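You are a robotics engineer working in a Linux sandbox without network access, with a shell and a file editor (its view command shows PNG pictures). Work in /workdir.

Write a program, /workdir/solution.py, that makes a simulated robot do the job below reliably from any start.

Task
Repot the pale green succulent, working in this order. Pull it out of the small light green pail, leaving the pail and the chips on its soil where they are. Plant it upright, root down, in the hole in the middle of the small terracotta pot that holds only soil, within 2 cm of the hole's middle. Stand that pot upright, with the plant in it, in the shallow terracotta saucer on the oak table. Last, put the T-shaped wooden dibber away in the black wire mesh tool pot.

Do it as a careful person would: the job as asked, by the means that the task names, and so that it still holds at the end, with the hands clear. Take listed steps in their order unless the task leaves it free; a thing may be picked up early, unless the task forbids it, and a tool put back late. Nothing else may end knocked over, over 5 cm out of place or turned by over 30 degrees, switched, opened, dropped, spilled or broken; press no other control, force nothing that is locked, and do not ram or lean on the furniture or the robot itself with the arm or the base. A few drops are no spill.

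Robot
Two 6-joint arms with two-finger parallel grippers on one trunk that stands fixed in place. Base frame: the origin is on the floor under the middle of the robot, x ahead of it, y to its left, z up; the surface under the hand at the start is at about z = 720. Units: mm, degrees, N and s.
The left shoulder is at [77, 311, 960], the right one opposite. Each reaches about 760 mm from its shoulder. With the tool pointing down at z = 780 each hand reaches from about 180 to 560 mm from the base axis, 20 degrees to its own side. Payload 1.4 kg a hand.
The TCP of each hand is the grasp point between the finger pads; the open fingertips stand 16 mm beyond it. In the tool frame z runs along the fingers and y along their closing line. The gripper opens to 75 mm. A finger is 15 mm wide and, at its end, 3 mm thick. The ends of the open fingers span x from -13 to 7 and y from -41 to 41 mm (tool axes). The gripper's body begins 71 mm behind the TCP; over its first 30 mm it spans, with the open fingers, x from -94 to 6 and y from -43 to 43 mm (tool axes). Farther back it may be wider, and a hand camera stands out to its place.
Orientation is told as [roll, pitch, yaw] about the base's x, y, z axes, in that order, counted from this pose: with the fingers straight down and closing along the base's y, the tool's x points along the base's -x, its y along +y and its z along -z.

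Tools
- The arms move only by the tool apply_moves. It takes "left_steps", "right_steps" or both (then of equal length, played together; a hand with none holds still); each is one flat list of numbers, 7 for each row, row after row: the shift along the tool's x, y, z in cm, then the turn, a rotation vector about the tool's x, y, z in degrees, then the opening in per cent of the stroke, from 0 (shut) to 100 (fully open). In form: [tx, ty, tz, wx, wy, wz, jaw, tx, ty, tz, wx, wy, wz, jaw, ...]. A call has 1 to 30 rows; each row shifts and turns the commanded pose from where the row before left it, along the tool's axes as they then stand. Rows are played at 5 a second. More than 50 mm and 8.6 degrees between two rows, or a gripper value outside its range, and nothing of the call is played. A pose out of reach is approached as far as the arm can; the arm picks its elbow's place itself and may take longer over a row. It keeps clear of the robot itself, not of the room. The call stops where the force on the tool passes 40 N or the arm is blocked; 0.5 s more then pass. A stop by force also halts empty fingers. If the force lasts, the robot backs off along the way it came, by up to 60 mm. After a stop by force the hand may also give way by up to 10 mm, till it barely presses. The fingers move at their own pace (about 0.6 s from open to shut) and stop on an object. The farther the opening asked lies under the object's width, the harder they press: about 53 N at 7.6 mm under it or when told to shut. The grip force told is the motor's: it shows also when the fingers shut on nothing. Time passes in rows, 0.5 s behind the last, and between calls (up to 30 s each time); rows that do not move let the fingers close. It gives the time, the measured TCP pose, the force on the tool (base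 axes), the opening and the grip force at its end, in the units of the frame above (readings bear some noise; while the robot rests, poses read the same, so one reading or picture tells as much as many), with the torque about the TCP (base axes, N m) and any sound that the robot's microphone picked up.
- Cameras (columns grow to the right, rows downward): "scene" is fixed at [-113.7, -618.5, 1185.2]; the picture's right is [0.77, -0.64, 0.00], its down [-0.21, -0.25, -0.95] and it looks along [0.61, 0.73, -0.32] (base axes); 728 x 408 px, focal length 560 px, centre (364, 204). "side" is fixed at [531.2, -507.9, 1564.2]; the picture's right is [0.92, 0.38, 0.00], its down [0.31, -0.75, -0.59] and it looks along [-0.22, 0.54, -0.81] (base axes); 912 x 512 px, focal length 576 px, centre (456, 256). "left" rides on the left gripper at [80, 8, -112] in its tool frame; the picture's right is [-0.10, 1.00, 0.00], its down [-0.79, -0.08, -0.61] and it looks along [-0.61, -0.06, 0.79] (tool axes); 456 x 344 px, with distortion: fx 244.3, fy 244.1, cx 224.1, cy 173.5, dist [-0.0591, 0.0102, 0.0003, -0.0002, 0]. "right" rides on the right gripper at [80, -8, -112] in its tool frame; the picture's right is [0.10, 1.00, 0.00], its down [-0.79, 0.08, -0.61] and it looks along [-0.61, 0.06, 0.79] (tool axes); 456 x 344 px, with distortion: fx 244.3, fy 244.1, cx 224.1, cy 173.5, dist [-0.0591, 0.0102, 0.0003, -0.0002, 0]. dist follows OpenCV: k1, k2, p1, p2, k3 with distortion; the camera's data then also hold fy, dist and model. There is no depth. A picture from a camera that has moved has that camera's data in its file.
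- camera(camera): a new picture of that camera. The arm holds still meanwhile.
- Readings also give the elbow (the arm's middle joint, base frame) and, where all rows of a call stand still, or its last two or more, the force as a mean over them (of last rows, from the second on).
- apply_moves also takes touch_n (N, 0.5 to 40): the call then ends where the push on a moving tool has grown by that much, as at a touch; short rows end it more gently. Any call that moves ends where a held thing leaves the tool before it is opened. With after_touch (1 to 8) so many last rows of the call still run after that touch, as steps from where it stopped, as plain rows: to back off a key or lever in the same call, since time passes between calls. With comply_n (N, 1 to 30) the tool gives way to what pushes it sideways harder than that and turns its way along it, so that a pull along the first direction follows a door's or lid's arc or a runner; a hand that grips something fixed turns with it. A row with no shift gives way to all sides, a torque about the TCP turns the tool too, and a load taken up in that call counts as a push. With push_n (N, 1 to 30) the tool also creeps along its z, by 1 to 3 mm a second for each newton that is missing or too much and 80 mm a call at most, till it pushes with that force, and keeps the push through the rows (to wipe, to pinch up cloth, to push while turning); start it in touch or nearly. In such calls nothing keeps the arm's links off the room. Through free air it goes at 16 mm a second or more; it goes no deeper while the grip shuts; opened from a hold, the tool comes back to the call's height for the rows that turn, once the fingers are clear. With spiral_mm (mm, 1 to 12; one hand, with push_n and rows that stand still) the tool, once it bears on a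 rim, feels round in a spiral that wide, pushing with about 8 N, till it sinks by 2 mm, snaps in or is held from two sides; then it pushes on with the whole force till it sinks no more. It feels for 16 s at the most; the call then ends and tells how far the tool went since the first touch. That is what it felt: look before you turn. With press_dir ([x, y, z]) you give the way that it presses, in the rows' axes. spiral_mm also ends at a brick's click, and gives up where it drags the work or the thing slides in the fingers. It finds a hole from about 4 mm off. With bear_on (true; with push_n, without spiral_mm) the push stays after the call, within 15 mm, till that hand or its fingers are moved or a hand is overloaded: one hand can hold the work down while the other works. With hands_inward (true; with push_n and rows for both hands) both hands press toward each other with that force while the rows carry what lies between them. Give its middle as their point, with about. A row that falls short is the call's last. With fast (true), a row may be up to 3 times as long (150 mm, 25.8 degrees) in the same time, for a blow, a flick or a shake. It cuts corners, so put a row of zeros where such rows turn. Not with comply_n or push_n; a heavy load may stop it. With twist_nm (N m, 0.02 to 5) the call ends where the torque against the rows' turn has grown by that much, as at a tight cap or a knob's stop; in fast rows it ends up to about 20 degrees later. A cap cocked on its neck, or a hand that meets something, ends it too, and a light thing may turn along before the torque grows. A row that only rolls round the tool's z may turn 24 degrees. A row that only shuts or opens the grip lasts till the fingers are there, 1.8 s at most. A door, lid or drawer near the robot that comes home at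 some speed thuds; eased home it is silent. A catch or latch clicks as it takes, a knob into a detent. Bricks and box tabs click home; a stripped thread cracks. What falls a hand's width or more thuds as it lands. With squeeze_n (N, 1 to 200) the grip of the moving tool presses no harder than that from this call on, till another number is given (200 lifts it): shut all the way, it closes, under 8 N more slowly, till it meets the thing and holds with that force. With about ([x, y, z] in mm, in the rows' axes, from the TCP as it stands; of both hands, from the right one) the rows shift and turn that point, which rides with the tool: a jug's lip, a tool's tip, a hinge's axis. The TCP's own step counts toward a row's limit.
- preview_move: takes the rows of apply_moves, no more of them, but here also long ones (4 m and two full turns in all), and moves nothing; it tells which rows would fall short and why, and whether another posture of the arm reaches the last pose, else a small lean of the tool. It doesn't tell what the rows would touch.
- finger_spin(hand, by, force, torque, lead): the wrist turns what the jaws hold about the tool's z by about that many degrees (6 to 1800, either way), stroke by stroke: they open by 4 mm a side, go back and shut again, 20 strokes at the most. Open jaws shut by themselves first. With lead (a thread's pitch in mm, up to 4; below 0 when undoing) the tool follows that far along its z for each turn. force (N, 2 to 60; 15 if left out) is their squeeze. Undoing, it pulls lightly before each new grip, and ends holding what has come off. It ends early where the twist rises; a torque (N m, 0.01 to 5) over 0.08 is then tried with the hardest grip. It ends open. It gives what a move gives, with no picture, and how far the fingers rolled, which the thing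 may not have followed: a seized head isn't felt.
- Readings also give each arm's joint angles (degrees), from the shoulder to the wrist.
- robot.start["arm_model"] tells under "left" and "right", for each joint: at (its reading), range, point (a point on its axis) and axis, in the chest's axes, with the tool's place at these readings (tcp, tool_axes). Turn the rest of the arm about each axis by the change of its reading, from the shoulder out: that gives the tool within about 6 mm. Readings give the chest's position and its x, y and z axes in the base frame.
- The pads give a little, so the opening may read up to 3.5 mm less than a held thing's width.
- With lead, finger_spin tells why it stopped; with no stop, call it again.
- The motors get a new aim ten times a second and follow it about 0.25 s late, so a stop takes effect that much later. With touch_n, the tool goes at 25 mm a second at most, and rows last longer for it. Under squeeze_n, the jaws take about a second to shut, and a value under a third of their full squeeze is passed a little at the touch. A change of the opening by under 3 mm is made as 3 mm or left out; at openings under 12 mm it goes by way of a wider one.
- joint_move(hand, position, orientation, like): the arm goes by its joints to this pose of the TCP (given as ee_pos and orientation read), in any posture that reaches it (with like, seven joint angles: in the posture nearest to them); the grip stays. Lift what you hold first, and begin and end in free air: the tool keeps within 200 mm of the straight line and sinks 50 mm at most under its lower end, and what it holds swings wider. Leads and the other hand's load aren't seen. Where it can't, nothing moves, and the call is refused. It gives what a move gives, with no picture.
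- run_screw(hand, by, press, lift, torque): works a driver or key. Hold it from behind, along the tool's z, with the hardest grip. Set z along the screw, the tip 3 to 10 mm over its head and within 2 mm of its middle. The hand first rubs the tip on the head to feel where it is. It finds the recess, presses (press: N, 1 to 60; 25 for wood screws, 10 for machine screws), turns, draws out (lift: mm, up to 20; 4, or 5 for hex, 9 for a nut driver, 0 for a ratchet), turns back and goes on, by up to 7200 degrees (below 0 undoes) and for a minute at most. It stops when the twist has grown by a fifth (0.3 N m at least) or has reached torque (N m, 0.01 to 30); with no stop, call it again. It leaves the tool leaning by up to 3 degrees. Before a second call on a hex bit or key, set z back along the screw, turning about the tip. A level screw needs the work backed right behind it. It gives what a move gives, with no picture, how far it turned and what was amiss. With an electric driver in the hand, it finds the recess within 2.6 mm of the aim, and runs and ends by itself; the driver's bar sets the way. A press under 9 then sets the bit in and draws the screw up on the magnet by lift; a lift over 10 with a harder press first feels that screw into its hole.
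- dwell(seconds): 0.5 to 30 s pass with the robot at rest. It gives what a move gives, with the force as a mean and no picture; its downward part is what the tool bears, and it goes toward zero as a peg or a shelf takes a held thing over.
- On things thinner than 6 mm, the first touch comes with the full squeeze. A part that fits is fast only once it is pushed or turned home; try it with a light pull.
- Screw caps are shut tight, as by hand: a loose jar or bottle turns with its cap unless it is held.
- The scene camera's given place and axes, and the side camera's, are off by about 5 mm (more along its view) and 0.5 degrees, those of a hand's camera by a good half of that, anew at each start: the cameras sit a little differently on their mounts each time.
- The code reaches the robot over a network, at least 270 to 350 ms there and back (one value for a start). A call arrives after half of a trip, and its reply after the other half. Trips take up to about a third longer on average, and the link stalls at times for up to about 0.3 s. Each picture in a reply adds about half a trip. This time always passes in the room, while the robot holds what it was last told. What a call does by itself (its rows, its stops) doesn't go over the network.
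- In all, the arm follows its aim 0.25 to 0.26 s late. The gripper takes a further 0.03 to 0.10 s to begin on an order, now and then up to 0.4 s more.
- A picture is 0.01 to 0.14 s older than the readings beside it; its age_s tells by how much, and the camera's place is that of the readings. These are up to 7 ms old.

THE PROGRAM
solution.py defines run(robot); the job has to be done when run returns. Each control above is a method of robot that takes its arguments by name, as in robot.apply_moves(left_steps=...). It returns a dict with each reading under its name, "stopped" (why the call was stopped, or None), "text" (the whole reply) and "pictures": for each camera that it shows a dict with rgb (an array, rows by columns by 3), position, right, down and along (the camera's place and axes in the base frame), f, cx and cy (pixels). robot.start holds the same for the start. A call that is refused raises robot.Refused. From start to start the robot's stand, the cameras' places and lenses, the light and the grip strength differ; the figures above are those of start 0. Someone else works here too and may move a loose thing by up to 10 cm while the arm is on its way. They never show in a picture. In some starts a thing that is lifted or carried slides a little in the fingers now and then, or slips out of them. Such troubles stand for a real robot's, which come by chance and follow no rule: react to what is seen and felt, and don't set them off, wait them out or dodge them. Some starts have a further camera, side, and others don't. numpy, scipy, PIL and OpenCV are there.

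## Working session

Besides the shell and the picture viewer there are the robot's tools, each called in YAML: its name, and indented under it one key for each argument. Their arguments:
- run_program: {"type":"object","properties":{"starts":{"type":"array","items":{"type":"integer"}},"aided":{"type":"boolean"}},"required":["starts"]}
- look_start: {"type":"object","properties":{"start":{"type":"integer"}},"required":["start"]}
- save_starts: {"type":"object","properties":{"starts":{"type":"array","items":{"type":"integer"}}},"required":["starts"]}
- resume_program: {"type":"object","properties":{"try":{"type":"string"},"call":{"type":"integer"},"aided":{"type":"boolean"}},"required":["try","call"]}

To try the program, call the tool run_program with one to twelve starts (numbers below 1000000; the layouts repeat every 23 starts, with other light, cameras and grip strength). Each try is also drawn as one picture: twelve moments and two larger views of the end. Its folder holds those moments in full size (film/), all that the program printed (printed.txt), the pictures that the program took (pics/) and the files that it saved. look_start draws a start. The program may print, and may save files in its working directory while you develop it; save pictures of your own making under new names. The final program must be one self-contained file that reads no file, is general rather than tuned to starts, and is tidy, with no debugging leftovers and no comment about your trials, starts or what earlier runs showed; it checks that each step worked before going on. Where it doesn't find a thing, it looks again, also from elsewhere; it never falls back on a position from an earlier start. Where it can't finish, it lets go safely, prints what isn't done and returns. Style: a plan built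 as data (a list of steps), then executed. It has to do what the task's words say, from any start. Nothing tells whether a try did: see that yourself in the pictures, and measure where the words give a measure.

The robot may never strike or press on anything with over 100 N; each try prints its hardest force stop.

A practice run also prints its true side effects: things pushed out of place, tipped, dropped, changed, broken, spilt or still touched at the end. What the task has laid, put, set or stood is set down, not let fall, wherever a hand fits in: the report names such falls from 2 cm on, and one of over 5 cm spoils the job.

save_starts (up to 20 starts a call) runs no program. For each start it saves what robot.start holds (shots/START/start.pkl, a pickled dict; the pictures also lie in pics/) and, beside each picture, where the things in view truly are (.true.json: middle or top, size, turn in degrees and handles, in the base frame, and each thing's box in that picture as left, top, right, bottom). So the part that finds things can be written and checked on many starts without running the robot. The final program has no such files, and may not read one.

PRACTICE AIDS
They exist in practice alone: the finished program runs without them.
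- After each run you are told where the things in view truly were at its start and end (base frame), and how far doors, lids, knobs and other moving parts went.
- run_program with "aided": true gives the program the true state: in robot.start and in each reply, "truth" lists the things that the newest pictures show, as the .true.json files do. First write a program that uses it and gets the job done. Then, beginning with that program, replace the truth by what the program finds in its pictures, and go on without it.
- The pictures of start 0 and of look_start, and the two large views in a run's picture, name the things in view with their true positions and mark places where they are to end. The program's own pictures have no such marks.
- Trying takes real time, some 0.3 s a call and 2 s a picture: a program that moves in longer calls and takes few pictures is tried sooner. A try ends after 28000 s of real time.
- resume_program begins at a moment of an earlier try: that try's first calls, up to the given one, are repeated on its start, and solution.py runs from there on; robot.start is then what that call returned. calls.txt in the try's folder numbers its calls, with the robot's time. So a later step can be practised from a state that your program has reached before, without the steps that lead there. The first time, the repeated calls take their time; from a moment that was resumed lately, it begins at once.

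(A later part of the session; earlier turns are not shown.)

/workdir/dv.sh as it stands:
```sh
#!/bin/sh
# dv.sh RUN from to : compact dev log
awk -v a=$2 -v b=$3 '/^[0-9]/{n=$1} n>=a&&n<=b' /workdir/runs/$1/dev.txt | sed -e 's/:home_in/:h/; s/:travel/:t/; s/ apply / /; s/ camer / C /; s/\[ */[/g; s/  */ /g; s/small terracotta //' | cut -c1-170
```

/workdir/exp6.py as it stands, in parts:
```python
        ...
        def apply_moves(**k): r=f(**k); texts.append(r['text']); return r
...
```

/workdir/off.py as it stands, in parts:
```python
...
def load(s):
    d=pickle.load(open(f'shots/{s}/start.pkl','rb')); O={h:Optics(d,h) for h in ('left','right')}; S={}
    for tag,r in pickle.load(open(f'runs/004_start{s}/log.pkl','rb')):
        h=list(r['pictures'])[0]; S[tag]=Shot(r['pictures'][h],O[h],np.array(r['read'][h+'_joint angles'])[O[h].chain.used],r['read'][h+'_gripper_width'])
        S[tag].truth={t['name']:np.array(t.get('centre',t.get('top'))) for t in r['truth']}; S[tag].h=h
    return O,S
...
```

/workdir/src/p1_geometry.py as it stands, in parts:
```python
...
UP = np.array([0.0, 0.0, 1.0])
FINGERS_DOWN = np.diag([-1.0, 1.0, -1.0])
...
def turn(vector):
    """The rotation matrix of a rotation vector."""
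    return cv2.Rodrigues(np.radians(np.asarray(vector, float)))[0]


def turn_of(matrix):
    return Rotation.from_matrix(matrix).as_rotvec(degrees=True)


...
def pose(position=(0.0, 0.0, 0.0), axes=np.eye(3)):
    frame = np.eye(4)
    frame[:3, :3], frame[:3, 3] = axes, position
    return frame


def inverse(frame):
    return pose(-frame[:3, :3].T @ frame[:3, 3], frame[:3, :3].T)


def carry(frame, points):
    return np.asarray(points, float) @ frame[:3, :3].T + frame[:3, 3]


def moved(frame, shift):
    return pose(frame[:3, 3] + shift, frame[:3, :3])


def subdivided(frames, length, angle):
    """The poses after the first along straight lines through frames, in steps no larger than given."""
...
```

View /workdir/runs/019_start0/film.png

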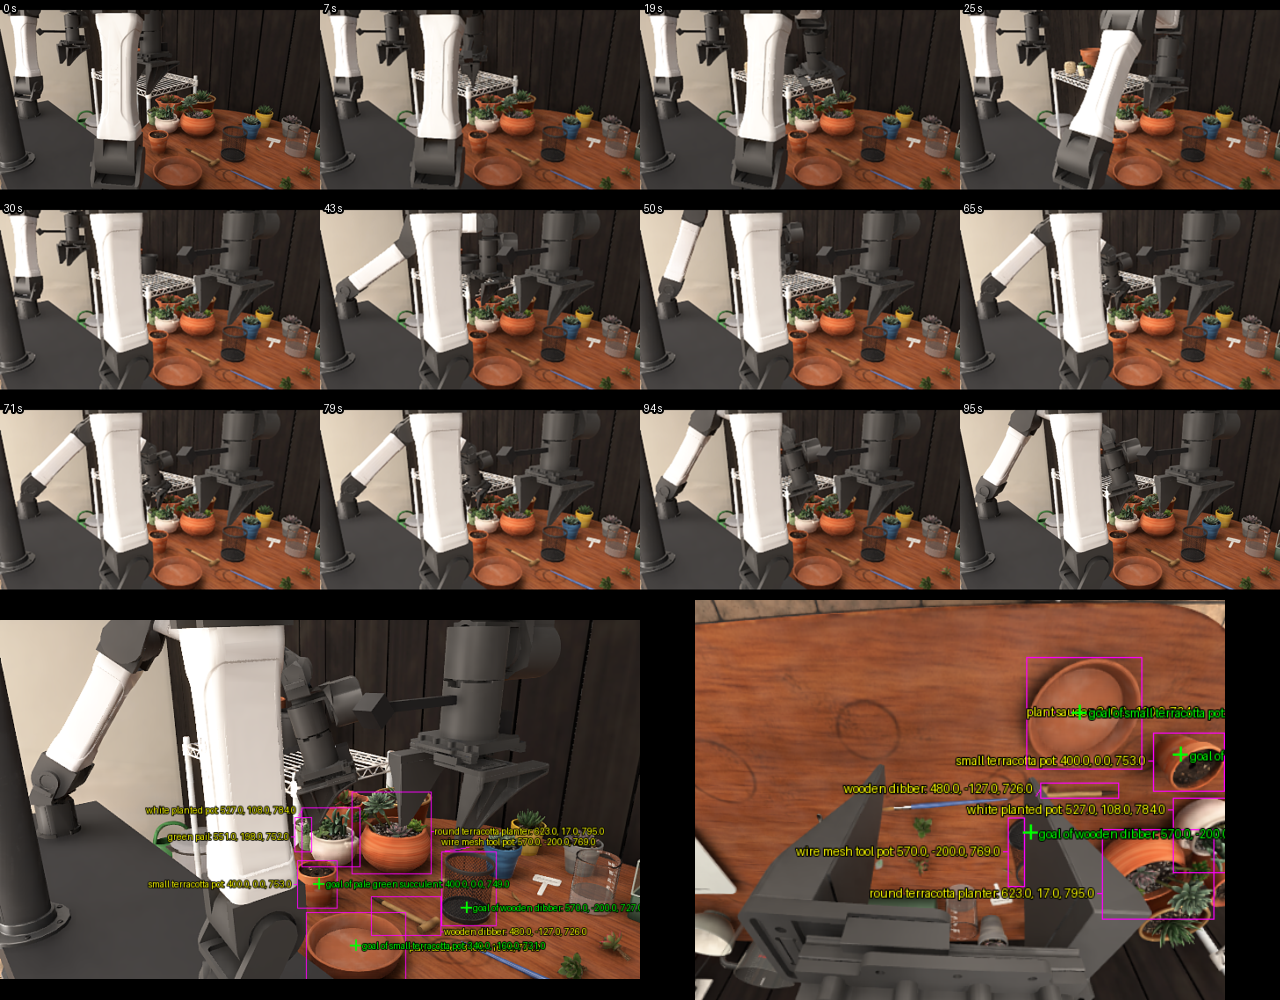

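```bash
cd /workdir && python - <<'E'
import pickle
LOG,st=pickle.load(open('runs/019_start0/log.pkl','rb'))
for l in LOG[-3:]:
    print(l[0],l[2],len(l[3].get('left_steps',[]))//7,{k:v for k,v in l[4].items() if k in('text','sound','stopped','left_finger_force')})
E
./dv.sh 019_start1 30 140
```

```text
43 camera 0 {'stopped': None}
44 apply_moves 19 {'stopped': 'stopped in row 16 (left hand): the held thing left the tool; the commanded pose is now the measured one', 'text': "clock: 93.8\nleft_ee_pos: [390.3, -10.0, 890.4]\nleft_orientation: [-1.0, -20.0, -44.1]\nleft_contact_force: [0.0, -0.2, 0.2]\nleft_moment: [0.04, -0.01, 0.01]\nleft_gripper_width: 39.5\nleft_finger_force: 0.1\nleft_joint angles: [42.8, 33.3, 0.0, 81.8, 45.0, 88.6, -1.2]\nleft_elbow: [181.1, 187.9, 1180.8]\nright_ee_pos: [277.7, -329.1, 1000.5]\nright_orientation: [0.0, 0.2, -7.6]\nright_contact_force: [0.7, -0.8, 0.2]\nright_moment: [-0.02, 0.0, -0.02]\nright_gripper_width: 74.9\nright_finger_force: 0.2\nright_joint angles: [-7.6, -1.5, 0.0, 101.5, 80.3, 90.0, 0.0]\nright_elbow: [73.1, -302.2, 1223.9]\nleft joints allow a turn about the tool's z of: [120.0, -120.0]\nchest position: [0.1, -0.1, 960.0]\nchest axes: [[1.0, 0.0, 0.0], [0.0, 1.0, 0.0], [0.0, 0.0, 1.0]]\nheard: thud\nstopped in row 16 (left hand): the held thing left the tool; the commanded pose is now the measured one", 'left_finger_force': 0.1}
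45 joint_move 0 {'stopped': None, 'left_finger_force': 0.0}
30 pull_plant:h:t:move l t62 [473.5 143.7 822.1] w57.9 f[4 -2 -1]
31 pull_plant:h:shoot C l
 spot green pail [494.8 148.7 721.8]
 glide to [484.5 144.7 795.5]
32 pull_plant:_g l t65 [477.8 143.4 808. ] w57.9 f[-5 1 1]
33 pull_plant:_g l t68 [484.6 144.2 795.5] w57.9 f[-6 2 1]
34 pull_plant:grip l t69 [484.7 143.8 796.5] w57.9 f[-3 2 0]
35 pull_plant:grip l t72 [484.2 143.9 796.5] w45.3 f[-3 0 0]
36 pull_plant:shift l t76 [483.7 144.6 833.8] w45.1 f[0 0 -2]
37 pull_plant:shoot C l pail(501,148,752,0,-88.0) plant(496,148,810,1,-88.0)
38 plant:h:t:move l t82 [340.7 -45. 853.5] w45.1 f[0 0 1]
39 plant:h:shoot C l plant(352,-54,829,2,-156.0)
 spot pot [346.1 -49.8 721.8]
40 plant:h:t:move l t84 [339.8 -43.4 841.9] w45.1 f[0 1 2]
41 plant:h:shoot C l plant(351,-53,817,2,-156.0)
 spot pot [346.2 -49.2 721.8]
 root [2.5 1. 0. ]
 glide to [337.3 -42.5 828. ]
42 plant:_g l t87 [338.6 -43.8 838.3] w45.1 f[1 -2 0]
43 plant:_g l t89 [335.6 -42.5 827.7] w45.1 f[3 -2 0]
44 plant:_g l t91 [337.6 -42.6 843.4] w45.1 f[0 1 -2]
45 plant:_g l t93 [337.7 -41.2 834.9] w45.1 f[0 0 2]
46 plant:_g l t94 [337.8 -42.6 828. ] w45.1 f[0 0 1]
47 plant:lower l t96 [337.5 -42. 824.7] w45.1 f[-1 1 2]
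48 plant:lower l t97 [337.5 -42.6 820.1] w45.1 f[2 -3 0]
49 plant:lower l t99 [337.3 -41.8 815. ] w45.1 f[0 0 0]
50 plant:lower l t100 [337.7 -41.9 811.7] w45.1 f[-3 4 3]
51 plant:lower l t102 [337.5 -43. 808.6] w45.1 f[0 -1 1]
52 plant:lower l t103 [337.9 -42.8 805.3] w45.1 f[-1 2 2]
53 plant:lower l t105 [337.9 -42.7 803.6] w45.1 f[-3 3 4]
54 plant:lower l t106 [338.4 -42.4 803.3] w45.1 f[-4 4 4]
55 plant:release l t108 [338.1 -42.6 804.5] w45.1 f[-1 1 -2]
56 plant:release l t109 [338. -42.4 804.4] w52.2 f[-2 3 0]
57 plant:shift l t112 [338.2 -42. 816.2] w52.2 f[0 0 -3]
58 plant:set_jaw l t113 [338.5 -42.5 817.2] w60.2 f[1 -1 -2]
59 plant:shift l t115 [340.1 -42.9 857.7] w60.2 f[-3 4 -3]
60 plant:shoot C l plant(350,-53,780,0,-155.0)
 spot planted pot [348.1 -49.4 721.8]
61 plant:park:t:move l t121 [279.5 330.9 998.9] w60.2 f[-3 -2 -2]
62 take_pot:h:t:move r t126 [317.3 -74.6 824.9] w75.0 f[1 -1 2]
63 take_pot:h:shoot C r
 spot planted pot [347.1 -48.4 721.8]
64 take_pot:h:t:move r t129 [318.1 -72. 780.7] w75.0 f[1 0 2]
65 take_pot:h:shoot C r
 spot planted pot [347.6 -48.5 721.8]
 glide to [345.4 -50.4 781.8]
66 take_pot:_g r t132 [330.5 -63.5 780.6] w75.0 f[-4 -1 1]
67 take_pot:_g r t135 [347.8 -49.3 782.7] w75.0 f[-4 -3 1]
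68 take_pot:shoot C r plant(351,-53,780,0,-153.0) pot(351,-50,753,0,-88.0)
 spot planted pot [349.6 -48.9 721.8]
69 take_pot:grip r t137 [348.1 -48.5 783.5] w75.0 f[-1 1 0]
70 take_pot:grip r t139 [348.3 -48.6 783.5] w70.6 f[-1 -1 -1]
71 take_pot:shift r t142 [345.6 -51.4 827.6] w70.6 f[-1 0 -4]
72 take_pot:shoot C r plant(347,-56,823,2,-153.0) pot(346,-53,797,2,-88.0)
73 stand_pot:h:t:move r t145 [281.6 -211.2 828.8] w70.6 f[3 1 -3]
74 stand_pot:h:shoot C r plant(282,-214,824,1,-171.0) pot(282,-211,797,1,-107.0)
 spot saucer [287.5 -209.1 721.8]
75 stand_pot:move r t148 [282.6 -211.3 797.5] w70.6 f[-1 0 0]
76 stand_pot:lower r t150 [284.1 -210.6 793.2] w70.6 f[-1 0 1]
77 stand_pot:lower r t151 [284.1 -210.4 792.4] w70.6 f[-2 0 6]
78 stand_pot:lower r t153 [284.2 -210.6 792.3] w70.6 f[-2 -1 10]
79 stand_pot:shoot C r plant(285,-214,788,1,-172.0) pot(285,-211,761,1,-107.0)
80 stand_pot:release r t155 [284.4 -210.9 792.5] w70.6 f[-1 0 2]
81 stand_pot:release r t156 [284.4 -210.9 792.5] w75.0 f[-1 0 0]
82 stand_pot:shift r t158 [256.9 -222.2 805.8] w75.0 f[3 1 -2]
83 stand_pot:shift r t160 [256.7 -222.3 857. ] w75.0 f[0 0 -2]
84 stand_pot:shoot C r plant(284,-214,788,0,-172.0) pot(285,-211,761,0,-107.0)
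 spot planted pot [290.8 -206.2 721.8]
85 take_dibber:h:t:move r t168 [425.3 -211.8 866.6] w26.2 f[-1 1 3]
86 take_dibber:h:t:move r t171 [425.6 -213.4 789.3] w26.2 f[-1 1 2]
87 take_dibber:h:shoot C r
 spot dibber None
88 take_dibber:h:search:t:move r t178 [376.5 -248. 937.8] w26.2 f[4 1 1]
89 take_dibber:h:search:shoot C r
 spot dibber [427.3 -237.9 728.8]
90 take_dibber:h:t:move r t186 [426.9 -210.1 789. ] w26.2 f[1 0 0]
91 take_dibber:h:shoot C r
 spot dibber None
92 take_dibber:h:search:t:move r t193 [378. -246.1 938.1] w26.2 f[2 0 0]
93 take_dibber:h:search:shoot C r
 spot dibber [426.9 -238. 728.8]
94 take_dibber:h:t:move r t201 [426.8 -210.3 785.5] w26.2 f[0 0 2]
95 take_dibber:h:shoot C r
 spot dibber None
96 take_dibber:h:search:t:move r t208 [377.3 -245.8 938.7] w26.2 f[3 0 2]
97 take_dibber:h:search:shoot C r
 spot dibber [427.4 -238.1 728.8]
98 take_dibber:h:t:move r t216 [426.4 -211.4 788.2] w26.2 f[0 0 2]
99 take_dibber:h:shoot C r
 spot dibber None
100 take_dibber:h:search:t:move r t223 [378.9 -246.7 939.1] w26.2 f[4 0 2]
101 take_dibber:h:search:shoot C r
 spot dibber [427. -238.3 728.8]
102 take_dibber:h:t:move r t231 [425.2 -211.7 788.3] w26.2 f[-1 -1 2]
103 take_dibber:h:shoot C r
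 spot dibber None
104 take_dibber:h:search:t:move r t238 [377.8 -246.4 938.3] w26.2 f[4 0 1]
105 take_dibber:h:search:shoot C r
 spot dibber [426.8 -237.7 728.8]
106 take_dibber:h:t:move r t246 [427.6 -208.6 788.3] w26.2 f[0 0 2]
107 take_dibber:h:shoot C r
 spot dibber None
108 take_dibber:h:search:t:move r t254 [377.9 -246.1 938.4] w26.2 f[4 1 1]
109 take_dibber:h:search:shoot C r
 spot dibber [426.7 -238. 728.8]
 TROUBLE the dibber can't be made out from close by
```

```bash
cd /workdir && cat > solution.py <<'E'
import pickle, numpy as np
def run(robot):
    LOG,st=pickle.load(open('/workdir/runs/019_start0/log.pkl','rb'))
    rows=np.reshape(LOG[43][3]['left_steps'],(-1,7))
    for a in range(0,16,2):
        r=robot.apply_moves(left_steps=rows[a:a+2].ravel().tolist())
        c=robot.camera(camera='left')
        t=[(x['centre'],x['tilt'],x['yaw']) for x in c['truth'] if x['name']=='pale green succulent']
        print(a,r['left_ee_pos'],r['left_gripper_width'],r['left_finger_force'],t,r['stopped'])
        if r['stopped']: break
E
```

```text
(no output)
```

resume_program:
  try: "019_start0"
  call: 43
  aided: true

```text
start 0: the program ran to its end; ended at 103 s after 14 calls; force stops 0; side effects: pale echeveria was dropped, not set down; picture: runs/020_start0/film.png
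truly, at the start (base frame, mm): green pail middle [550.0, 200.0, 752.0], turned -90.0 degrees; pale green succulent middle [547.0, 200.0, 773.0], turned -90.0 degrees; planting hole in the small terracotta pot top [400.0, 0.0, 749.0], turned -90.0 degrees; small terracotta pot middle [400.0, 0.0, 753.0], turned -90.0 degrees; plant saucer middle [340.0, -160.0, 734.0], turned -90.0 degrees; wooden dibber middle [480.0, -127.0, 726.0], turned -90.0 degrees; wire mesh tool pot middle [570.0, -200.0, 769.0], turned -90.0 degrees; white planted pot middle [527.0, 108.0, 784.0], turned -90.0 degrees; round terracotta planter middle [623.0, 17.0, 795.0], turned -90.0 degrees
truly, at the end (base frame, mm): green pail middle [551.0, 198.0, 752.0], turned -88.0 degrees; pale green succulent middle [414.0, 29.0, 792.0], turned -140.0 degrees; planting hole in the small terracotta pot top [400.0, 0.0, 749.0], turned -90.0 degrees; small terracotta pot middle [400.0, 0.0, 753.0], turned -90.0 degrees; plant saucer middle [340.0, -160.0, 734.0], turned -90.0 degrees; wooden dibber middle [480.0, -127.0, 726.0], turned -90.0 degrees; wire mesh tool pot middle [570.0, -200.0, 769.0], turned -90.0 degrees; white planted pot middle [527.0, 108.0, 784.0], turned -90.0 degrees; round terracotta planter middle [623.0, 17.0, 795.0], turned -90.0 degrees; coir tuft middle [565.0, 223.0, 771.0], turned 174.0 degrees; dry leaf middle [639.0, -110.0, 722.0], turned -54.0 degrees; red-edged succulent middle [636.0, 203.0, 809.0], turned -90.0 degrees; frilled terracotta pot middle [641.0, 202.0, 767.0], turned -90.0 degrees; bark chip middle [678.0, 176.0, 799.0], turned 155.0 degrees; leaf brush middle [495.0, -360.0, 725.0], turned -87.0 degrees; white-edged spiky succulent middle [743.0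, 90.0, 827.0], turned -90.0 degrees
0 [538.1, 192.4, 863.2] 44.5 8.6 [([547.0, 198.0, 831.0], 0, -88.0)] None
2 [538.1, 192.8, 895.3] 44.5 8.6 [([547.0, 198.0, 863.0], 0, -88.0)] None
4 [520.5, 167.4, 916.9] 44.5 8.8 [([530.0, 174.0, 885.0], 0, -95.0)] None
6 [480.2, 112.6, 913.8] 44.5 8.9 [([490.0, 118.0, 882.0], 0, -110.0)] None
8 [457.7, 83.3, 914.3] 44.5 8.5 [([469.0, 90.0, 882.0], 1, -118.0)] None
10 [418.9, 27.9, 916.0] 44.5 8.2 [([430.0, 33.0, 883.0], 1, -133.0)] None
12 [392.4, -9.4, 909.9] 39.5 0.0 [([414.0, 29.0, 792.0], 71, -140.0)] stopped in row 2 (left hand): the held thing left the tool; the commanded pose is now the measured one
```

```bash
cd /workdir && cat > solution.py <<'E'
import pickle, numpy as np
def run(robot):
    LOG,st=pickle.load(open('/workdir/runs/019_start0/log.pkl','rb'))
    rows=np.reshape(LOG[43][3]['left_steps'],(-1,7)); rows[:,6]=0
    for a,b in ((0,10),(10,11),(11,12),(12,13),(13,14),(14,16),(16,19)):
        r=robot.apply_moves(left_steps=rows[a:b].ravel().tolist())
        c=robot.camera(camera='left')
        t=[(x['centre'],x['tilt'],x['yaw']) for x in c['truth'] if x['name']=='pale green succulent']
        print(a,r['clock'],r['left_ee_pos'],r['left_gripper_width'],r['left_finger_force'],t,r['stopped'])
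        if r['stopped']: break
E
```

```text
(no output)
```

resume_program:
  try: "019_start0"
  call: 43
  aided: true

```text
start 0: the program ran to its end; ended at 104 s after 14 calls; force stops 0; side effects: pale echeveria is still touched; picture: runs/021_start0/film.png
truly, at the start (base frame, mm): green pail middle [550.0, 200.0, 752.0], turned -90.0 degrees; pale green succulent middle [547.0, 200.0, 773.0], turned -90.0 degrees; planting hole in the small terracotta pot top [400.0, 0.0, 749.0], turned -90.0 degrees; small terracotta pot middle [400.0, 0.0, 753.0], turned -90.0 degrees; plant saucer middle [340.0, -160.0, 734.0], turned -90.0 degrees; wooden dibber middle [480.0, -127.0, 726.0], turned -90.0 degrees; wire mesh tool pot middle [570.0, -200.0, 769.0], turned -90.0 degrees; white planted pot middle [527.0, 108.0, 784.0], turned -90.0 degrees; round terracotta planter middle [623.0, 17.0, 795.0], turned -90.0 degrees
truly, at the end (base frame, mm): green pail middle [551.0, 198.0, 752.0], turned -88.0 degrees; pale green succulent middle [403.0, -5.0, 826.0], turned -144.0 degrees; planting hole in the small terracotta pot top [400.0, 0.0, 749.0], turned -90.0 degrees; small terracotta pot middle [400.0, 0.0, 753.0], turned -90.0 degrees; plant saucer middle [340.0, -160.0, 734.0], turned -90.0 degrees; wooden dibber middle [480.0, -127.0, 726.0], turned -90.0 degrees; wire mesh tool pot middle [570.0, -200.0, 769.0], turned -90.0 degrees; white planted pot middle [527.0, 108.0, 784.0], turned -90.0 degrees; round terracotta planter middle [623.0, 17.0, 795.0], turned -90.0 degrees; dry leaf middle [639.0, -110.0, 722.0], turned -54.0 degrees; red-edged succulent middle [636.0, 203.0, 809.0], turned -90.0 degrees; frilled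 terracotta pot middle [641.0, 202.0, 767.0], turned -90.0 degrees; bark chip middle [678.0, 176.0, 799.0], turned 155.0 degrees; leaf brush middle [495.0, -360.0, 725.0], turned -87.0 degrees; pebble middle [687.0, 207.0, 800.0], turned -165.0 degrees; white-edged spiky succulent middle [743.0, 90.0, 827.0], turned -90.0 degrees
0 92.4 [458.3, 82.8, 915.6] 44.5 8.3 [([469.0, 89.0, 883.0], 1, -118.0)] None
10 94.1 [438.2, 53.6, 916.1] 44.5 8.5 [([449.0, 58.0, 883.0], 1, -126.0)] None
11 95.8 [418.1, 27.4, 914.8] 44.5 8.4 [([429.0, 33.0, 882.0], 1, -133.0)] None
12 97.4 [400.4, 4.4, 915.0] 44.5 8.8 [([412.0, 10.0, 882.0], 1, -139.0)] None
13 99.0 [391.1, -10.4, 908.4] 44.5 8.1 [([403.0, -5.0, 875.0], 1, -143.0)] None
14 101.0 [391.8, -10.6, 877.6] 44.5 8.7 [([402.0, -4.0, 844.0], 1, -144.0)] None
16 103.0 [391.5, -10.9, 858.3] 44.5 8.3 [([403.0, -5.0, 826.0], 1, -144.0)] None
```

```bash
cd /workdir && sed -i 's/; rows\[:,6\]=0//' solution.py
```

```text
(no output)
```

resume_program:
  try: "019_start0"
  call: 43
  aided: true

```text
start 0: the program ran to its end; ended at 104 s after 14 calls; force stops 0; side effects: pale echeveria is still touched; picture: runs/022_start0/film.png
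truly, at the start (base frame, mm): green pail middle [550.0, 200.0, 752.0], turned -90.0 degrees; pale green succulent middle [547.0, 200.0, 773.0], turned -90.0 degrees; planting hole in the small terracotta pot top [400.0, 0.0, 749.0], turned -90.0 degrees; small terracotta pot middle [400.0, 0.0, 753.0], turned -90.0 degrees; plant saucer middle [340.0, -160.0, 734.0], turned -90.0 degrees; wooden dibber middle [480.0, -127.0, 726.0], turned -90.0 degrees; wire mesh tool pot middle [570.0, -200.0, 769.0], turned -90.0 degrees; white planted pot middle [527.0, 108.0, 784.0], turned -90.0 degrees; round terracotta planter middle [623.0, 17.0, 795.0], turned -90.0 degrees
truly, at the end (base frame, mm): green pail middle [551.0, 198.0, 752.0], turned -88.0 degrees; pale green succulent middle [403.0, -5.0, 826.0], turned -144.0 degrees; planting hole in the small terracotta pot top [400.0, 0.0, 749.0], turned -90.0 degrees; small terracotta pot middle [400.0, 0.0, 753.0], turned -90.0 degrees; plant saucer middle [340.0, -160.0, 734.0], turned -90.0 degrees; wooden dibber middle [480.0, -127.0, 726.0], turned -90.0 degrees; wire mesh tool pot middle [570.0, -200.0, 769.0], turned -90.0 degrees; white planted pot middle [527.0, 108.0, 784.0], turned -90.0 degrees; round terracotta planter middle [623.0, 17.0, 795.0], turned -90.0 degrees; dry leaf middle [639.0, -110.0, 722.0], turned -54.0 degrees; red-edged succulent middle [636.0, 203.0, 809.0], turned -90.0 degrees; frilled terracotta pot middle [641.0, 202.0, 767.0], turned -90.0 degrees; bark chip middle [678.0, 176.0, 799.0], turned 155.0 degrees; leaf brush middle [495.0, -360.0, 725.0], turned -87.0 degrees; pebble middle [687.0, 207.0, 800.0], turned -165.0 degrees; white-edged spiky succulent middle [743.0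, 90.0, 827.0], turned -90.0 degrees
0 92.4 [458.3, 82.8, 915.6] 44.5 8.3 [([469.0, 89.0, 883.0], 1, -118.0)] None
10 94.1 [438.2, 53.6, 916.1] 44.5 8.5 [([449.0, 58.0, 883.0], 1, -126.0)] None
11 95.8 [418.1, 27.4, 914.8] 44.5 8.4 [([429.0, 33.0, 882.0], 1, -133.0)] None
12 97.4 [400.4, 4.4, 915.0] 44.5 8.8 [([412.0, 10.0, 882.0], 1, -139.0)] None
13 99.0 [391.1, -10.4, 908.4] 44.5 8.1 [([403.0, -5.0, 875.0], 1, -143.0)] None
14 101.0 [391.8, -10.6, 877.6] 44.5 8.7 [([402.0, -4.0, 844.0], 1, -144.0)] None
16 103.0 [391.5, -10.9, 858.3] 44.5 8.3 [([403.0, -5.0, 826.0], 1, -144.0)] None
```

```bash
cd /workdir; cat src/p1_geometry.py > solution.py; cat >> solution.py <<'E'
import pickle
def run(robot):
    LOG,st=pickle.load(open('/workdir/runs/019_start0/log.pkl','rb'))
    rows=np.reshape(LOG[43][3]['left_steps'],(-1,7)); F=[np.eye(4)]
    for w in rows[:14]: F.append(F[-1]@pose(10*w[:3],turn(w[3:6])))
    def go(fr,tag):
        R=[]
        for a,b in zip(fr,fr[1:]):
            s=inverse(a)@b; R+=[*s[:3,3]/10,*turn_of(s[:3,:3]),rows[0,6]]
        r=robot.apply_moves(left_steps=[float(x) for x in R]); c=robot.camera(camera='left')
        t=[(x['centre'],x['tilt'],x['yaw']) for x in c['truth'] if x['name']=='pale green succulent']
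        print(tag,r['clock'],r['left_ee_pos'],r['left_gripper_width'],t,(r['stopped'] or '')[:20]); return r['stopped']
    slow=[F[0]]
    for a,b in zip(F,F[1:]): s=inverse(a)@b; slow+=[a@pose(s[:3,3]/2,turn(turn_of(s[:3,:3])/2)),b]
    if go(slow,'slow'): return
    for i in range(3):
        if go(F[:3:-1],'back') or go(F[4:],'forth'): return
E
```

```text
(no output)
```

resume_program:
  try: "019_start0"
  call: 43
  aided: true

```text
start 0: the program ran to its end; ended at 107 s after 8 calls; force stops 0; side effects: pale echeveria on the floor; pale echeveria was dropped, not set down; picture: runs/023_start0/film.png
truly, at the start (base frame, mm): green pail middle [550.0, 200.0, 752.0], turned -90.0 degrees; pale green succulent middle [547.0, 200.0, 773.0], turned -90.0 degrees; planting hole in the small terracotta pot top [400.0, 0.0, 749.0], turned -90.0 degrees; small terracotta pot middle [400.0, 0.0, 753.0], turned -90.0 degrees; plant saucer middle [340.0, -160.0, 734.0], turned -90.0 degrees; wooden dibber middle [480.0, -127.0, 726.0], turned -90.0 degrees; wire mesh tool pot middle [570.0, -200.0, 769.0], turned -90.0 degrees; white planted pot middle [527.0, 108.0, 784.0], turned -90.0 degrees; round terracotta planter middle [623.0, 17.0, 795.0], turned -90.0 degrees
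truly, at the end (base frame, mm): green pail middle [551.0, 198.0, 752.0], turned -88.0 degrees; pale green succulent middle [522.0, 131.0, 35.0], turned 8.0 degrees; planting hole in the small terracotta pot top [400.0, 0.0, 749.0], turned -90.0 degrees; small terracotta pot middle [400.0, 0.0, 753.0], turned -90.0 degrees; plant saucer middle [340.0, -160.0, 734.0], turned -90.0 degrees; wooden dibber middle [480.0, -127.0, 726.0], turned -90.0 degrees; wire mesh tool pot middle [570.0, -200.0, 769.0], turned -90.0 degrees; pebble middle [601.0, 231.0, 801.0], turned -119.0 degrees; pebble middle [607.0, 171.0, 800.0], turned -43.0 degrees; red-edged succulent middle [636.0, 203.0, 809.0], turned -90.0 degrees; bark chip middle [524.0, 198.0, 771.0], turned -97.0 degrees; withered leaf middle [534.0, 172.0, 771.0], turned 156.0 degrees; bark chip middle [530.0, 219.0, 771.0], turned -104.0 degrees; bark chip middle [545.0, 226.0, 771.0], turned -61.0 degrees; bark chip middle [565.0, 179.0, 771.0], turned -59.0 degrees; bark chip middle [564.0, 171.0, 771.0], turned -124.0 degrees
slow 96.0 [391.8, -10.1, 909.7] 44.5 [([403.0, -4.0, 877.0], 1, -143.0)] 
back 99.4 [540.4, 190.1, 911.9] 44.5 [([549.0, 195.0, 878.0], 1, -89.0)] 
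forth 102.9 [389.8, -10.2, 908.9] 44.5 [([401.0, -5.0, 876.0], 1, -143.0)] 
back 106.5 [538.0, 193.2, 911.1] 39.5 [([578.0, 275.0, 256.0], 123, -73.0)] stopped in row 10 (l
```

```bash
cd /workdir && cat src/p1_geometry.py > solution.py; cat >> solution.py <<'E'
def run(robot):
    s=robot.start; T=pose(s['left_ee_pos'],Rotation.from_euler('xyz',s['left_orientation'],degrees=True).as_matrix()@FINGERS_DOWN)
    A=moved(T,75*UP); B=pose(A[:3,3]+[-148,-200,0],turn(UP*-55)@A[:3,:3])
    def go(fr,tag):
        R=[]; fr=[fr[0]]+subdivided(fr,28,7)
        for a,b in zip(fr,fr[1:]):
            s=inverse(a)@b; R+=[*s[:3,3]/10,*turn_of(s[:3,:3]),0]
        r=robot.apply_moves(left_steps=[float(x) for x in R]); c=robot.camera(camera='left')
        T=pose(r['left_ee_pos'],Rotation.from_euler('xyz',r['left_orientation'],degrees=True).as_matrix()@FINGERS_DOWN)
        t=[(carry(inverse(T),x['centre']).round().tolist(),x['tilt']) for x in c['truth'] if x['name']=='pale green succulent']
        print(tag,r['left_gripper_width'],t,(r['stopped'] or '')[:20],end='; '); return r['stopped']
    go([T,A],'up')
    for i in range(8):
        if go([A,B],'f') or go([B,A],'b'): return
E
```

```text
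(no output)
```

resume_program:
  try: "013_start0"
  call: 35
  aided: true

```text
start 0: the program ran to its end; ended at 112 s after 28 calls; force stops 0; side effects: pale echeveria was dropped, not set down; picture: runs/024_start0/film.png
truly, at the start (base frame, mm): green pail middle [550.0, 200.0, 752.0], turned -90.0 degrees; pale green succulent middle [547.0, 200.0, 773.0], turned -90.0 degrees; planting hole in the small terracotta pot top [400.0, 0.0, 749.0], turned -90.0 degrees; small terracotta pot middle [400.0, 0.0, 753.0], turned -90.0 degrees; plant saucer middle [340.0, -160.0, 734.0], turned -90.0 degrees; wooden dibber middle [480.0, -127.0, 726.0], turned -90.0 degrees; wire mesh tool pot middle [570.0, -200.0, 769.0], turned -90.0 degrees; white planted pot middle [527.0, 108.0, 784.0], turned -90.0 degrees; round terracotta planter middle [623.0, 17.0, 795.0], turned -90.0 degrees
truly, at the end (base frame, mm): green pail middle [550.0, 201.0, 752.0], turned -91.0 degrees; pale green succulent middle [496.0, 43.0, 744.0], turned -7.0 degrees; planting hole in the small terracotta pot top [400.0, 0.0, 749.0], turned -90.0 degrees; small terracotta pot middle [400.0, 0.0, 753.0], turned -90.0 degrees; plant saucer middle [340.0, -160.0, 734.0], turned -90.0 degrees; wooden dibber middle [480.0, -127.0, 726.0], turned -90.0 degrees; wire mesh tool pot middle [570.0, -200.0, 769.0], turned -90.0 degrees; white planted pot middle [527.0, 108.0, 784.0], turned -90.0 degrees; withered leaf middle [533.0, 174.0, 771.0], turned 155.0 degrees; round terracotta planter middle [623.0, 17.0, 795.0], turned -90.0 degrees; bark chip middle [562.0, 173.0, 771.0], turned -128.0 degrees; bark chip middle [564.0, 181.0, 771.0], turned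 -60.0 degrees; bark chip middle [576.0, 187.0, 771.0], turned -123.0 degrees; coir tuft middle [566.0, 224.0, 771.0], turned 172.0 degrees; red-edged succulent middle [636.0, 203.0, 809.0], turned -90.0 degrees; dry leaf middle [639.0, -110.0, 722.0], turned -54.0 degrees
up 45.6 [([-4.0, 4.0, 24.0], 1)] ; f 45.6 [([3.0, 10.0, 24.0], 0)] ; b 45.6 [([-2.0, 2.0, 23.0], 2)] ; f 45.6 [([3.0, 10.0, 24.0], 1)] ; b 44.8 [([-2.0, 3.0, 22.0], 2)] ; f 44.8 [([4.0, 10.0, 22.0], 2)] ; b 44.8 [([-1.0, 3.0, 22.0], 2)] ; f 44.8 [([2.0, 11.0, 21.0], 2)] ; b 43.7 [([-2.0, 1.0, 22.0], 8)] ; f 42.2 [([1.0, 8.0, 21.0], 13)] ; b 41.8 [([-3.0, -0.0, 21.0], 15)] ; f 41.8 [([1.0, 8.0, 21.0], 13)] ; b 41.8 [([-4.0, 2.0, 22.0], 15)] ; f 22.8 [([9.0, 103.0, 180.0], 178)] stopped in row 9 (le;
```

resume_program:
  try: "019_start1"
  call: 36
  aided: true

```text
start 1: the program ran to its end; ended at 93 s after 12 calls; force stops 0; side effects: pale echeveria on the floor; pale echeveria was dropped, not set down; picture: runs/025_start1/film.png
truly, at the start (base frame, mm): green pail middle [500.0, 150.0, 752.0], turned -90.0 degrees; pale green succulent middle [497.0, 149.0, 773.0], turned -90.0 degrees; planting hole in the small terracotta pot top [350.0, -50.0, 749.0], turned -90.0 degrees; small terracotta pot middle [350.0, -50.0, 753.0], turned -90.0 degrees; plant saucer middle [290.0, -210.0, 734.0], turned -90.0 degrees; wooden dibber middle [430.0, -177.0, 726.0], turned -90.0 degrees; wire mesh tool pot middle [520.0, -250.0, 769.0], turned -90.0 degrees; white planted pot middle [477.0, 58.0, 784.0], turned -90.0 degrees; round terracotta planter middle [573.0, -33.0, 795.0], turned -90.0 degrees; dry leaf middle [589.0, -160.0, 722.0], turned -54.0 degrees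; coir tuft middle [515.0, 174.0, 771.0], turned 173.0 degrees; leaf brush middle [445.0, -410.0, 725.0], turned -87.0 degrees; pebble middle [551.0, 180.0, 801.0], turned -119.0 degrees; pebble middle [584.0, 199.0, 800.0], turned -168.0 degrees
truly, at the end (base frame, mm): green pail middle [501.0, 148.0, 752.0], turned -88.0 degrees; pale green succulent middle [4.0, 595.0, 13.0], turned 86.0 degrees; planting hole in the small terracotta pot top [350.0, -50.0, 749.0], turned -90.0 degrees; small terracotta pot middle [350.0, -50.0, 753.0], turned -90.0 degrees; plant saucer middle [290.0, -210.0, 734.0], turned -90.0 degrees; wooden dibber middle [430.0, -177.0, 726.0], turned -90.0 degrees; wire mesh tool pot middle [520.0, -250.0, 769.0], turned -90.0 degrees; white planted pot middle [477.0, 58.0, 784.0], turned -90.0 degrees; bark chip middle [474.0, 147.0, 771.0], turned -95.0 degrees; bark chip middle [515.0, 121.0, 771.0], turned -127.0 degrees; bark chip middle [516.0, 128.0, 771.0], turned -57.0 degrees; bark chip middle [479.0, 168.0, 771.0], turned -101.0 degrees; bark chip middle [527.0, 136.0, 771.0], turned -120.0 degrees; round terracotta planter middle [573.0, -33.0, 795.0], turned -90.0 degrees; bark chip middle [495.0, 176.0, 771.0], turned -58.0 degrees; bark chip middle [529.0, 154.0, 771.0], turned -66.0 degrees
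up 45.1 [([-4.0, 9.0, 34.0], 1)] ; f 45.1 [([4.0, 19.0, 33.0], 1)] ; b 45.1 [([-4.0, 9.0, 34.0], 2)] ; f 45.1 [([4.0, 17.0, 33.0], 1)] ; b 45.1 [([-5.0, 9.0, 34.0], 2)] ; f 33.8 [([793.0, 372.0, 663.0], 88)] stopped in row 7 (le;
```

```bash
cd /workdir; cat src/p1_geometry.py > solution.py; cat >> solution.py <<'E'
def run(robot):
    s=robot.start; T=pose(s['right_ee_pos'],Rotation.from_euler('xyz',s['right_orientation'],degrees=True).as_matrix()@FINGERS_DOWN)
    A=moved(T,20*UP); B=pose(A[:3,3]+[-30,-250,0],turn(UP*-40)@A[:3,:3])
    def go(fr,tag):
        R=[]; fr=[fr[0]]+subdivided(fr,28,7)
        for a,b in zip(fr,fr[1:]):
            s=inverse(a)@b; R+=[*s[:3,3]/10,*turn_of(s[:3,:3]),0]
        r=robot.apply_moves(right_steps=[float(x) for x in R])
        if tag!='f':
            c=robot.camera(camera='right')
            T=pose(r['right_ee_pos'],Rotation.from_euler('xyz',r['right_orientation'],degrees=True).as_matrix()@FINGERS_DOWN)
            t=[(carry(inverse(T),x['centre']).round().tolist(),x['tilt']) for x in c['truth'] if x['name']=='small terracotta pot']
            print(tag,r['right_gripper_width'],t,(r['stopped'] or '')[:20],end='; ')
        return r['stopped']
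    go([T,A],'up')
    for i in range(10):
        if go([A,B],'f') or go([B,A],'b'): return
E
```

```text
(no output)
```

resume_program:
  try: "019_start1"
  call: 71
  aided: true

```text
start 1: the program ran to its end; ended at 203 s after 32 calls; force stops 0; side effects: fresh pot is still touched; picture: runs/026_start1/film.png
truly, at the start (base frame, mm): green pail middle [500.0, 150.0, 752.0], turned -90.0 degrees; pale green succulent middle [497.0, 149.0, 773.0], turned -90.0 degrees; planting hole in the small terracotta pot top [350.0, -50.0, 749.0], turned -90.0 degrees; small terracotta pot middle [350.0, -50.0, 753.0], turned -90.0 degrees; plant saucer middle [290.0, -210.0, 734.0], turned -90.0 degrees; wooden dibber middle [430.0, -177.0, 726.0], turned -90.0 degrees; wire mesh tool pot middle [520.0, -250.0, 769.0], turned -90.0 degrees; white planted pot middle [477.0, 58.0, 784.0], turned -90.0 degrees; round terracotta planter middle [573.0, -33.0, 795.0], turned -90.0 degrees; dry leaf middle [589.0, -160.0, 722.0], turned -54.0 degrees; coir tuft middle [515.0, 174.0, 771.0], turned 173.0 degrees; leaf brush middle [445.0, -410.0, 725.0], turned -87.0 degrees; pebble middle [551.0, 180.0, 801.0], turned -119.0 degrees; pebble middle [584.0, 199.0, 800.0], turned -168.0 degrees
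truly, at the end (base frame, mm): green pail middle [501.0, 148.0, 752.0], turned -88.0 degrees; pale green succulent middle [349.0, -54.0, 859.0], turned -152.0 degrees; planting hole in the small terracotta pot top [346.0, -53.0, 828.0], turned -87.0 degrees; small terracotta pot middle [347.0, -52.0, 832.0], turned -87.0 degrees; plant saucer middle [290.0, -210.0, 734.0], turned -90.0 degrees; wooden dibber middle [430.0, -177.0, 726.0], turned -90.0 degrees; wire mesh tool pot middle [520.0, -250.0, 769.0], turned -90.0 degrees; white planted pot middle [477.0, 58.0, 784.0], turned -90.0 degrees; withered leaf middle [484.0, 121.0, 771.0], turned 153.0 degrees; round terracotta planter middle [573.0, -33.0, 795.0], turned -90.0 degrees; bark chip middle [474.0, 147.0, 771.0], turned -95.0 degrees; bark chip middle [479.0, 168.0, 771.0], turned -101.0 degrees; bark chip middle [527.0, 136.0, 771.0], turned -120.0 degrees; coir tuft middle [515.0, 173.0, 771.0], turned 175.0 degrees; dry leaf middle [589.0, -160.0, 722.0], turned -54.0 degrees; pebble middle [551.0, 180.0, 801.0], turned -119.0 degrees
up 70.6 [([5.0, 5.0, 30.0], 1)] ; b 70.2 [([3.0, 5.0, 27.0], 1)] ; b 70.2 [([3.0, 3.0, 27.0], 1)] ; b 70.2 [([3.0, 4.0, 26.0], 1)] ; b 70.2 [([2.0, 4.0, 26.0], 1)] ; b 69.8 [([4.0, 5.0, 23.0], 2)] ; b 69.8 [([4.0, 4.0, 24.0], 2)] ; b 69.8 [([3.0, 4.0, 23.0], 5)] ; b 69.8 [([4.0, 3.0, 22.0], 5)] ; b 69.8 [([4.0, 4.0, 22.0], 5)] ; b 69.8 [([3.0, 4.0, 23.0], 5)] ;
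```

```bash
cd /workdir; cat src/p1_geometry.py > solution.py; cat >> solution.py <<'E'
def run(robot):
    s=robot.start; T=pose(s['left_ee_pos'],Rotation.from_euler('xyz',s['left_orientation'],degrees=True).as_matrix()@FINGERS_DOWN)
    robot.joint_move(hand='left',position=s['left_ee_pos'],orientation=s['left_orientation'])
    A=moved(T,120*UP); B=pose(A[:3,3]+[-148,-200,0],turn(UP*-55)@A[:3,:3])
    def go(fr,tag,L=28):
        R=[]; fr=[fr[0]]+subdivided(fr,L,7)
        for a,b in zip(fr,fr[1:]):
            s=inverse(a)@b; R+=[*s[:3,3]/10,*turn_of(s[:3,:3]),0]
        r=robot.apply_moves(left_steps=[float(x) for x in R])
        if tag!='f' or r['stopped']:
            c=robot.camera(camera='left')
            T=pose(r['left_ee_pos'],Rotation.from_euler('xyz',r['left_orientation'],degrees=True).as_matrix()@FINGERS_DOWN)
            t=[(carry(inverse(T),x['centre']).round().tolist(),x['tilt'],x['yaw']) for x in c['truth'] if x['name']=='pale green succulent']
            print(tag,r['left_gripper_width'],t,(r['stopped'] or '')[:20],end='; ')
        return r['stopped']
    go([T,moved(T,45*UP)],'up',5); go([moved(T,45*UP),A],'up')
    for i in range(12):
        if go([A,B],'f') or go([B,A],'b'): return
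E
```

```text
(no output)
```

resume_program:
  try: "017_start1"
  call: 39
  aided: true

```text
start 1: the program ran to its end; ended at 156 s after 41 calls; force stops 0; side effects: pale echeveria is still touched; picture: runs/027_start1/film.png
truly, at the start (base frame, mm): green pail middle [500.0, 150.0, 752.0], turned -90.0 degrees; pale green succulent middle [497.0, 149.0, 773.0], turned -90.0 degrees; planting hole in the small terracotta pot top [350.0, -50.0, 749.0], turned -90.0 degrees; small terracotta pot middle [350.0, -50.0, 753.0], turned -90.0 degrees; plant saucer middle [290.0, -210.0, 734.0], turned -90.0 degrees; wooden dibber middle [430.0, -177.0, 726.0], turned -90.0 degrees; wire mesh tool pot middle [520.0, -250.0, 769.0], turned -90.0 degrees; white planted pot middle [477.0, 58.0, 784.0], turned -90.0 degrees; round terracotta planter middle [573.0, -33.0, 795.0], turned -90.0 degrees; dry leaf middle [589.0, -160.0, 722.0], turned -54.0 degrees; coir tuft middle [515.0, 174.0, 771.0], turned 173.0 degrees; leaf brush middle [445.0, -410.0, 725.0], turned -87.0 degrees; pebble middle [551.0, 180.0, 801.0], turned -119.0 degrees; pebble middle [584.0, 199.0, 800.0], turned -168.0 degrees
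truly, at the end (base frame, mm): green pail middle [497.0, 150.0, 752.0], turned -90.0 degrees; pale green succulent middle [492.0, 143.0, 899.0], turned -97.0 degrees; planting hole in the small terracotta pot top [350.0, -50.0, 749.0], turned -90.0 degrees; small terracotta pot middle [350.0, -50.0, 753.0], turned -90.0 degrees; plant saucer middle [290.0, -210.0, 734.0], turned -90.0 degrees; wooden dibber middle [430.0, -177.0, 726.0], turned -90.0 degrees; wire mesh tool pot middle [520.0, -250.0, 769.0], turned -90.0 degrees; pebble middle [551.0, 180.0, 801.0], turned -119.0 degrees; pebble middle [557.0, 121.0, 800.0], turned -43.0 degrees; red-edged succulent middle [586.0, 153.0, 809.0], turned -90.0 degrees; bark chip middle [470.0, 149.0, 771.0], turned -97.0 degrees; withered leaf middle [480.0, 123.0, 771.0], turned 155.0 degrees; bark chip middle [512.0, 129.0, 771.0], turned -65.0 degrees; bark chip middle [509.0, 122.0, 771.0], turned -126.0 degrees; bark chip middle [492.0, 177.0, 771.0], turned -63.0 degrees; coir tuft middle [512.0, 173.0, 771.0], turned 173.0 degrees
up 21.9 [([11.0, 6.0, 28.0], 1, -96.0)] ; up 21.9 [([10.0, 7.0, 28.0], 1, -96.0)] ; b 21.9 [([11.0, 5.0, 27.0], 2, -97.0)] ; b 21.9 [([11.0, 5.0, 26.0], 2, -97.0)] ; b 21.9 [([11.0, 6.0, 27.0], 2, -97.0)] ; b 21.9 [([11.0, 6.0, 26.0], 2, -97.0)] ; b 21.9 [([11.0, 6.0, 27.0], 2, -97.0)] ; b 21.9 [([11.0, 5.0, 27.0], 2, -97.0)] ; b 21.9 [([11.0, 4.0, 27.0], 2, -97.0)] ; b 21.9 [([11.0, 4.0, 27.0], 2, -97.0)] ; b 21.9 [([11.0, 5.0, 27.0], 2, -97.0)] ; b 21.9 [([11.0, 5.0, 27.0], 2, -97.0)] ; b 21.9 [([11.0, 5.0, 27.0], 1, -97.0)] ; b 21.8 [([11.0, 4.0, 27.0], 2, -97.0)] ;
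```

resume_program:
  try: "017_start0"
  call: 40
  aided: true

```text
start 0: the program ran to its end; ended at 155 s after 41 calls; force stops 0; side effects: pale echeveria is still touched; picture: runs/028_start0/film.png
truly, at the start (base frame, mm): green pail middle [550.0, 200.0, 752.0], turned -90.0 degrees; pale green succulent middle [547.0, 200.0, 773.0], turned -90.0 degrees; planting hole in the small terracotta pot top [400.0, 0.0, 749.0], turned -90.0 degrees; small terracotta pot middle [400.0, 0.0, 753.0], turned -90.0 degrees; plant saucer middle [340.0, -160.0, 734.0], turned -90.0 degrees; wooden dibber middle [480.0, -127.0, 726.0], turned -90.0 degrees; wire mesh tool pot middle [570.0, -200.0, 769.0], turned -90.0 degrees; white planted pot middle [527.0, 108.0, 784.0], turned -90.0 degrees; round terracotta planter middle [623.0, 17.0, 795.0], turned -90.0 degrees
truly, at the end (base frame, mm): green pail middle [547.0, 200.0, 752.0], turned -92.0 degrees; pale green succulent middle [544.0, 195.0, 900.0], turned -98.0 degrees; planting hole in the small terracotta pot top [400.0, 0.0, 749.0], turned -90.0 degrees; small terracotta pot middle [400.0, 0.0, 753.0], turned -90.0 degrees; plant saucer middle [340.0, -160.0, 734.0], turned -90.0 degrees; wooden dibber middle [480.0, -127.0, 726.0], turned -90.0 degrees; wire mesh tool pot middle [570.0, -200.0, 769.0], turned -90.0 degrees; pebble middle [601.0, 231.0, 801.0], turned -119.0 degrees; red-edged succulent middle [636.0, 203.0, 809.0], turned -90.0 degrees; pebble middle [607.0, 171.0, 800.0], turned -43.0 degrees; bark chip middle [561.0, 179.0, 771.0], turned -68.0 degrees; bark chip middle [520.0, 200.0, 771.0], turned -95.0 degrees; withered leaf middle [529.0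, 173.0, 771.0], turned 154.0 degrees; bark chip middle [559.0, 171.0, 771.0], turned -128.0 degrees; bark chip middle [542.0, 227.0, 771.0], turned -62.0 degrees; bark chip middle [572.0, 185.0, 771.0], turned -123.0 degrees
up 22.0 [([12.0, 2.0, 28.0], 4, -97.0)] ; up 22.0 [([12.0, 3.0, 26.0], 3, -97.0)] ; b 22.0 [([13.0, 1.0, 25.0], 3, -97.0)] ; b 22.0 [([12.0, 0.0, 26.0], 3, -97.0)] ; b 22.0 [([13.0, 1.0, 27.0], 3, -97.0)] ; b 22.0 [([12.0, 1.0, 27.0], 3, -97.0)] ; b 22.0 [([12.0, 1.0, 27.0], 3, -98.0)] ; b 22.0 [([12.0, 0.0, 26.0], 3, -98.0)] ; b 22.0 [([12.0, 1.0, 27.0], 3, -98.0)] ; b 22.0 [([12.0, 1.0, 27.0], 3, -98.0)] ; b 22.0 [([13.0, 1.0, 27.0], 3, -98.0)] ; b 22.0 [([12.0, 1.0, 26.0], 3, -98.0)] ; b 22.0 [([12.0, 1.0, 26.0], 3, -97.0)] ; b 22.0 [([12.0, 0.0, 26.0], 3, -98.0)] ;
```

```bash
cd /workdir; ls runs/027_start1/pics | head -4; python - <<'E'
import cv2,glob,numpy as np
o=[]
for r in ('027_start1','028_start0'):
    f=sorted(glob.glob(f'/workdir/runs/{r}/pics/*left.png')); im=cv2.imread(f[-1])
    o.append(cv2.resize(im[70:230,130:320],None,fx=4,fy=4,interpolation=cv2.INTER_CUBIC))
cv2.imwrite('/workdir/tmp/m1.png',np.hstack(o))
E
```

```text
055_left.json
055_left.png
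058_left.json
058_left.png
```

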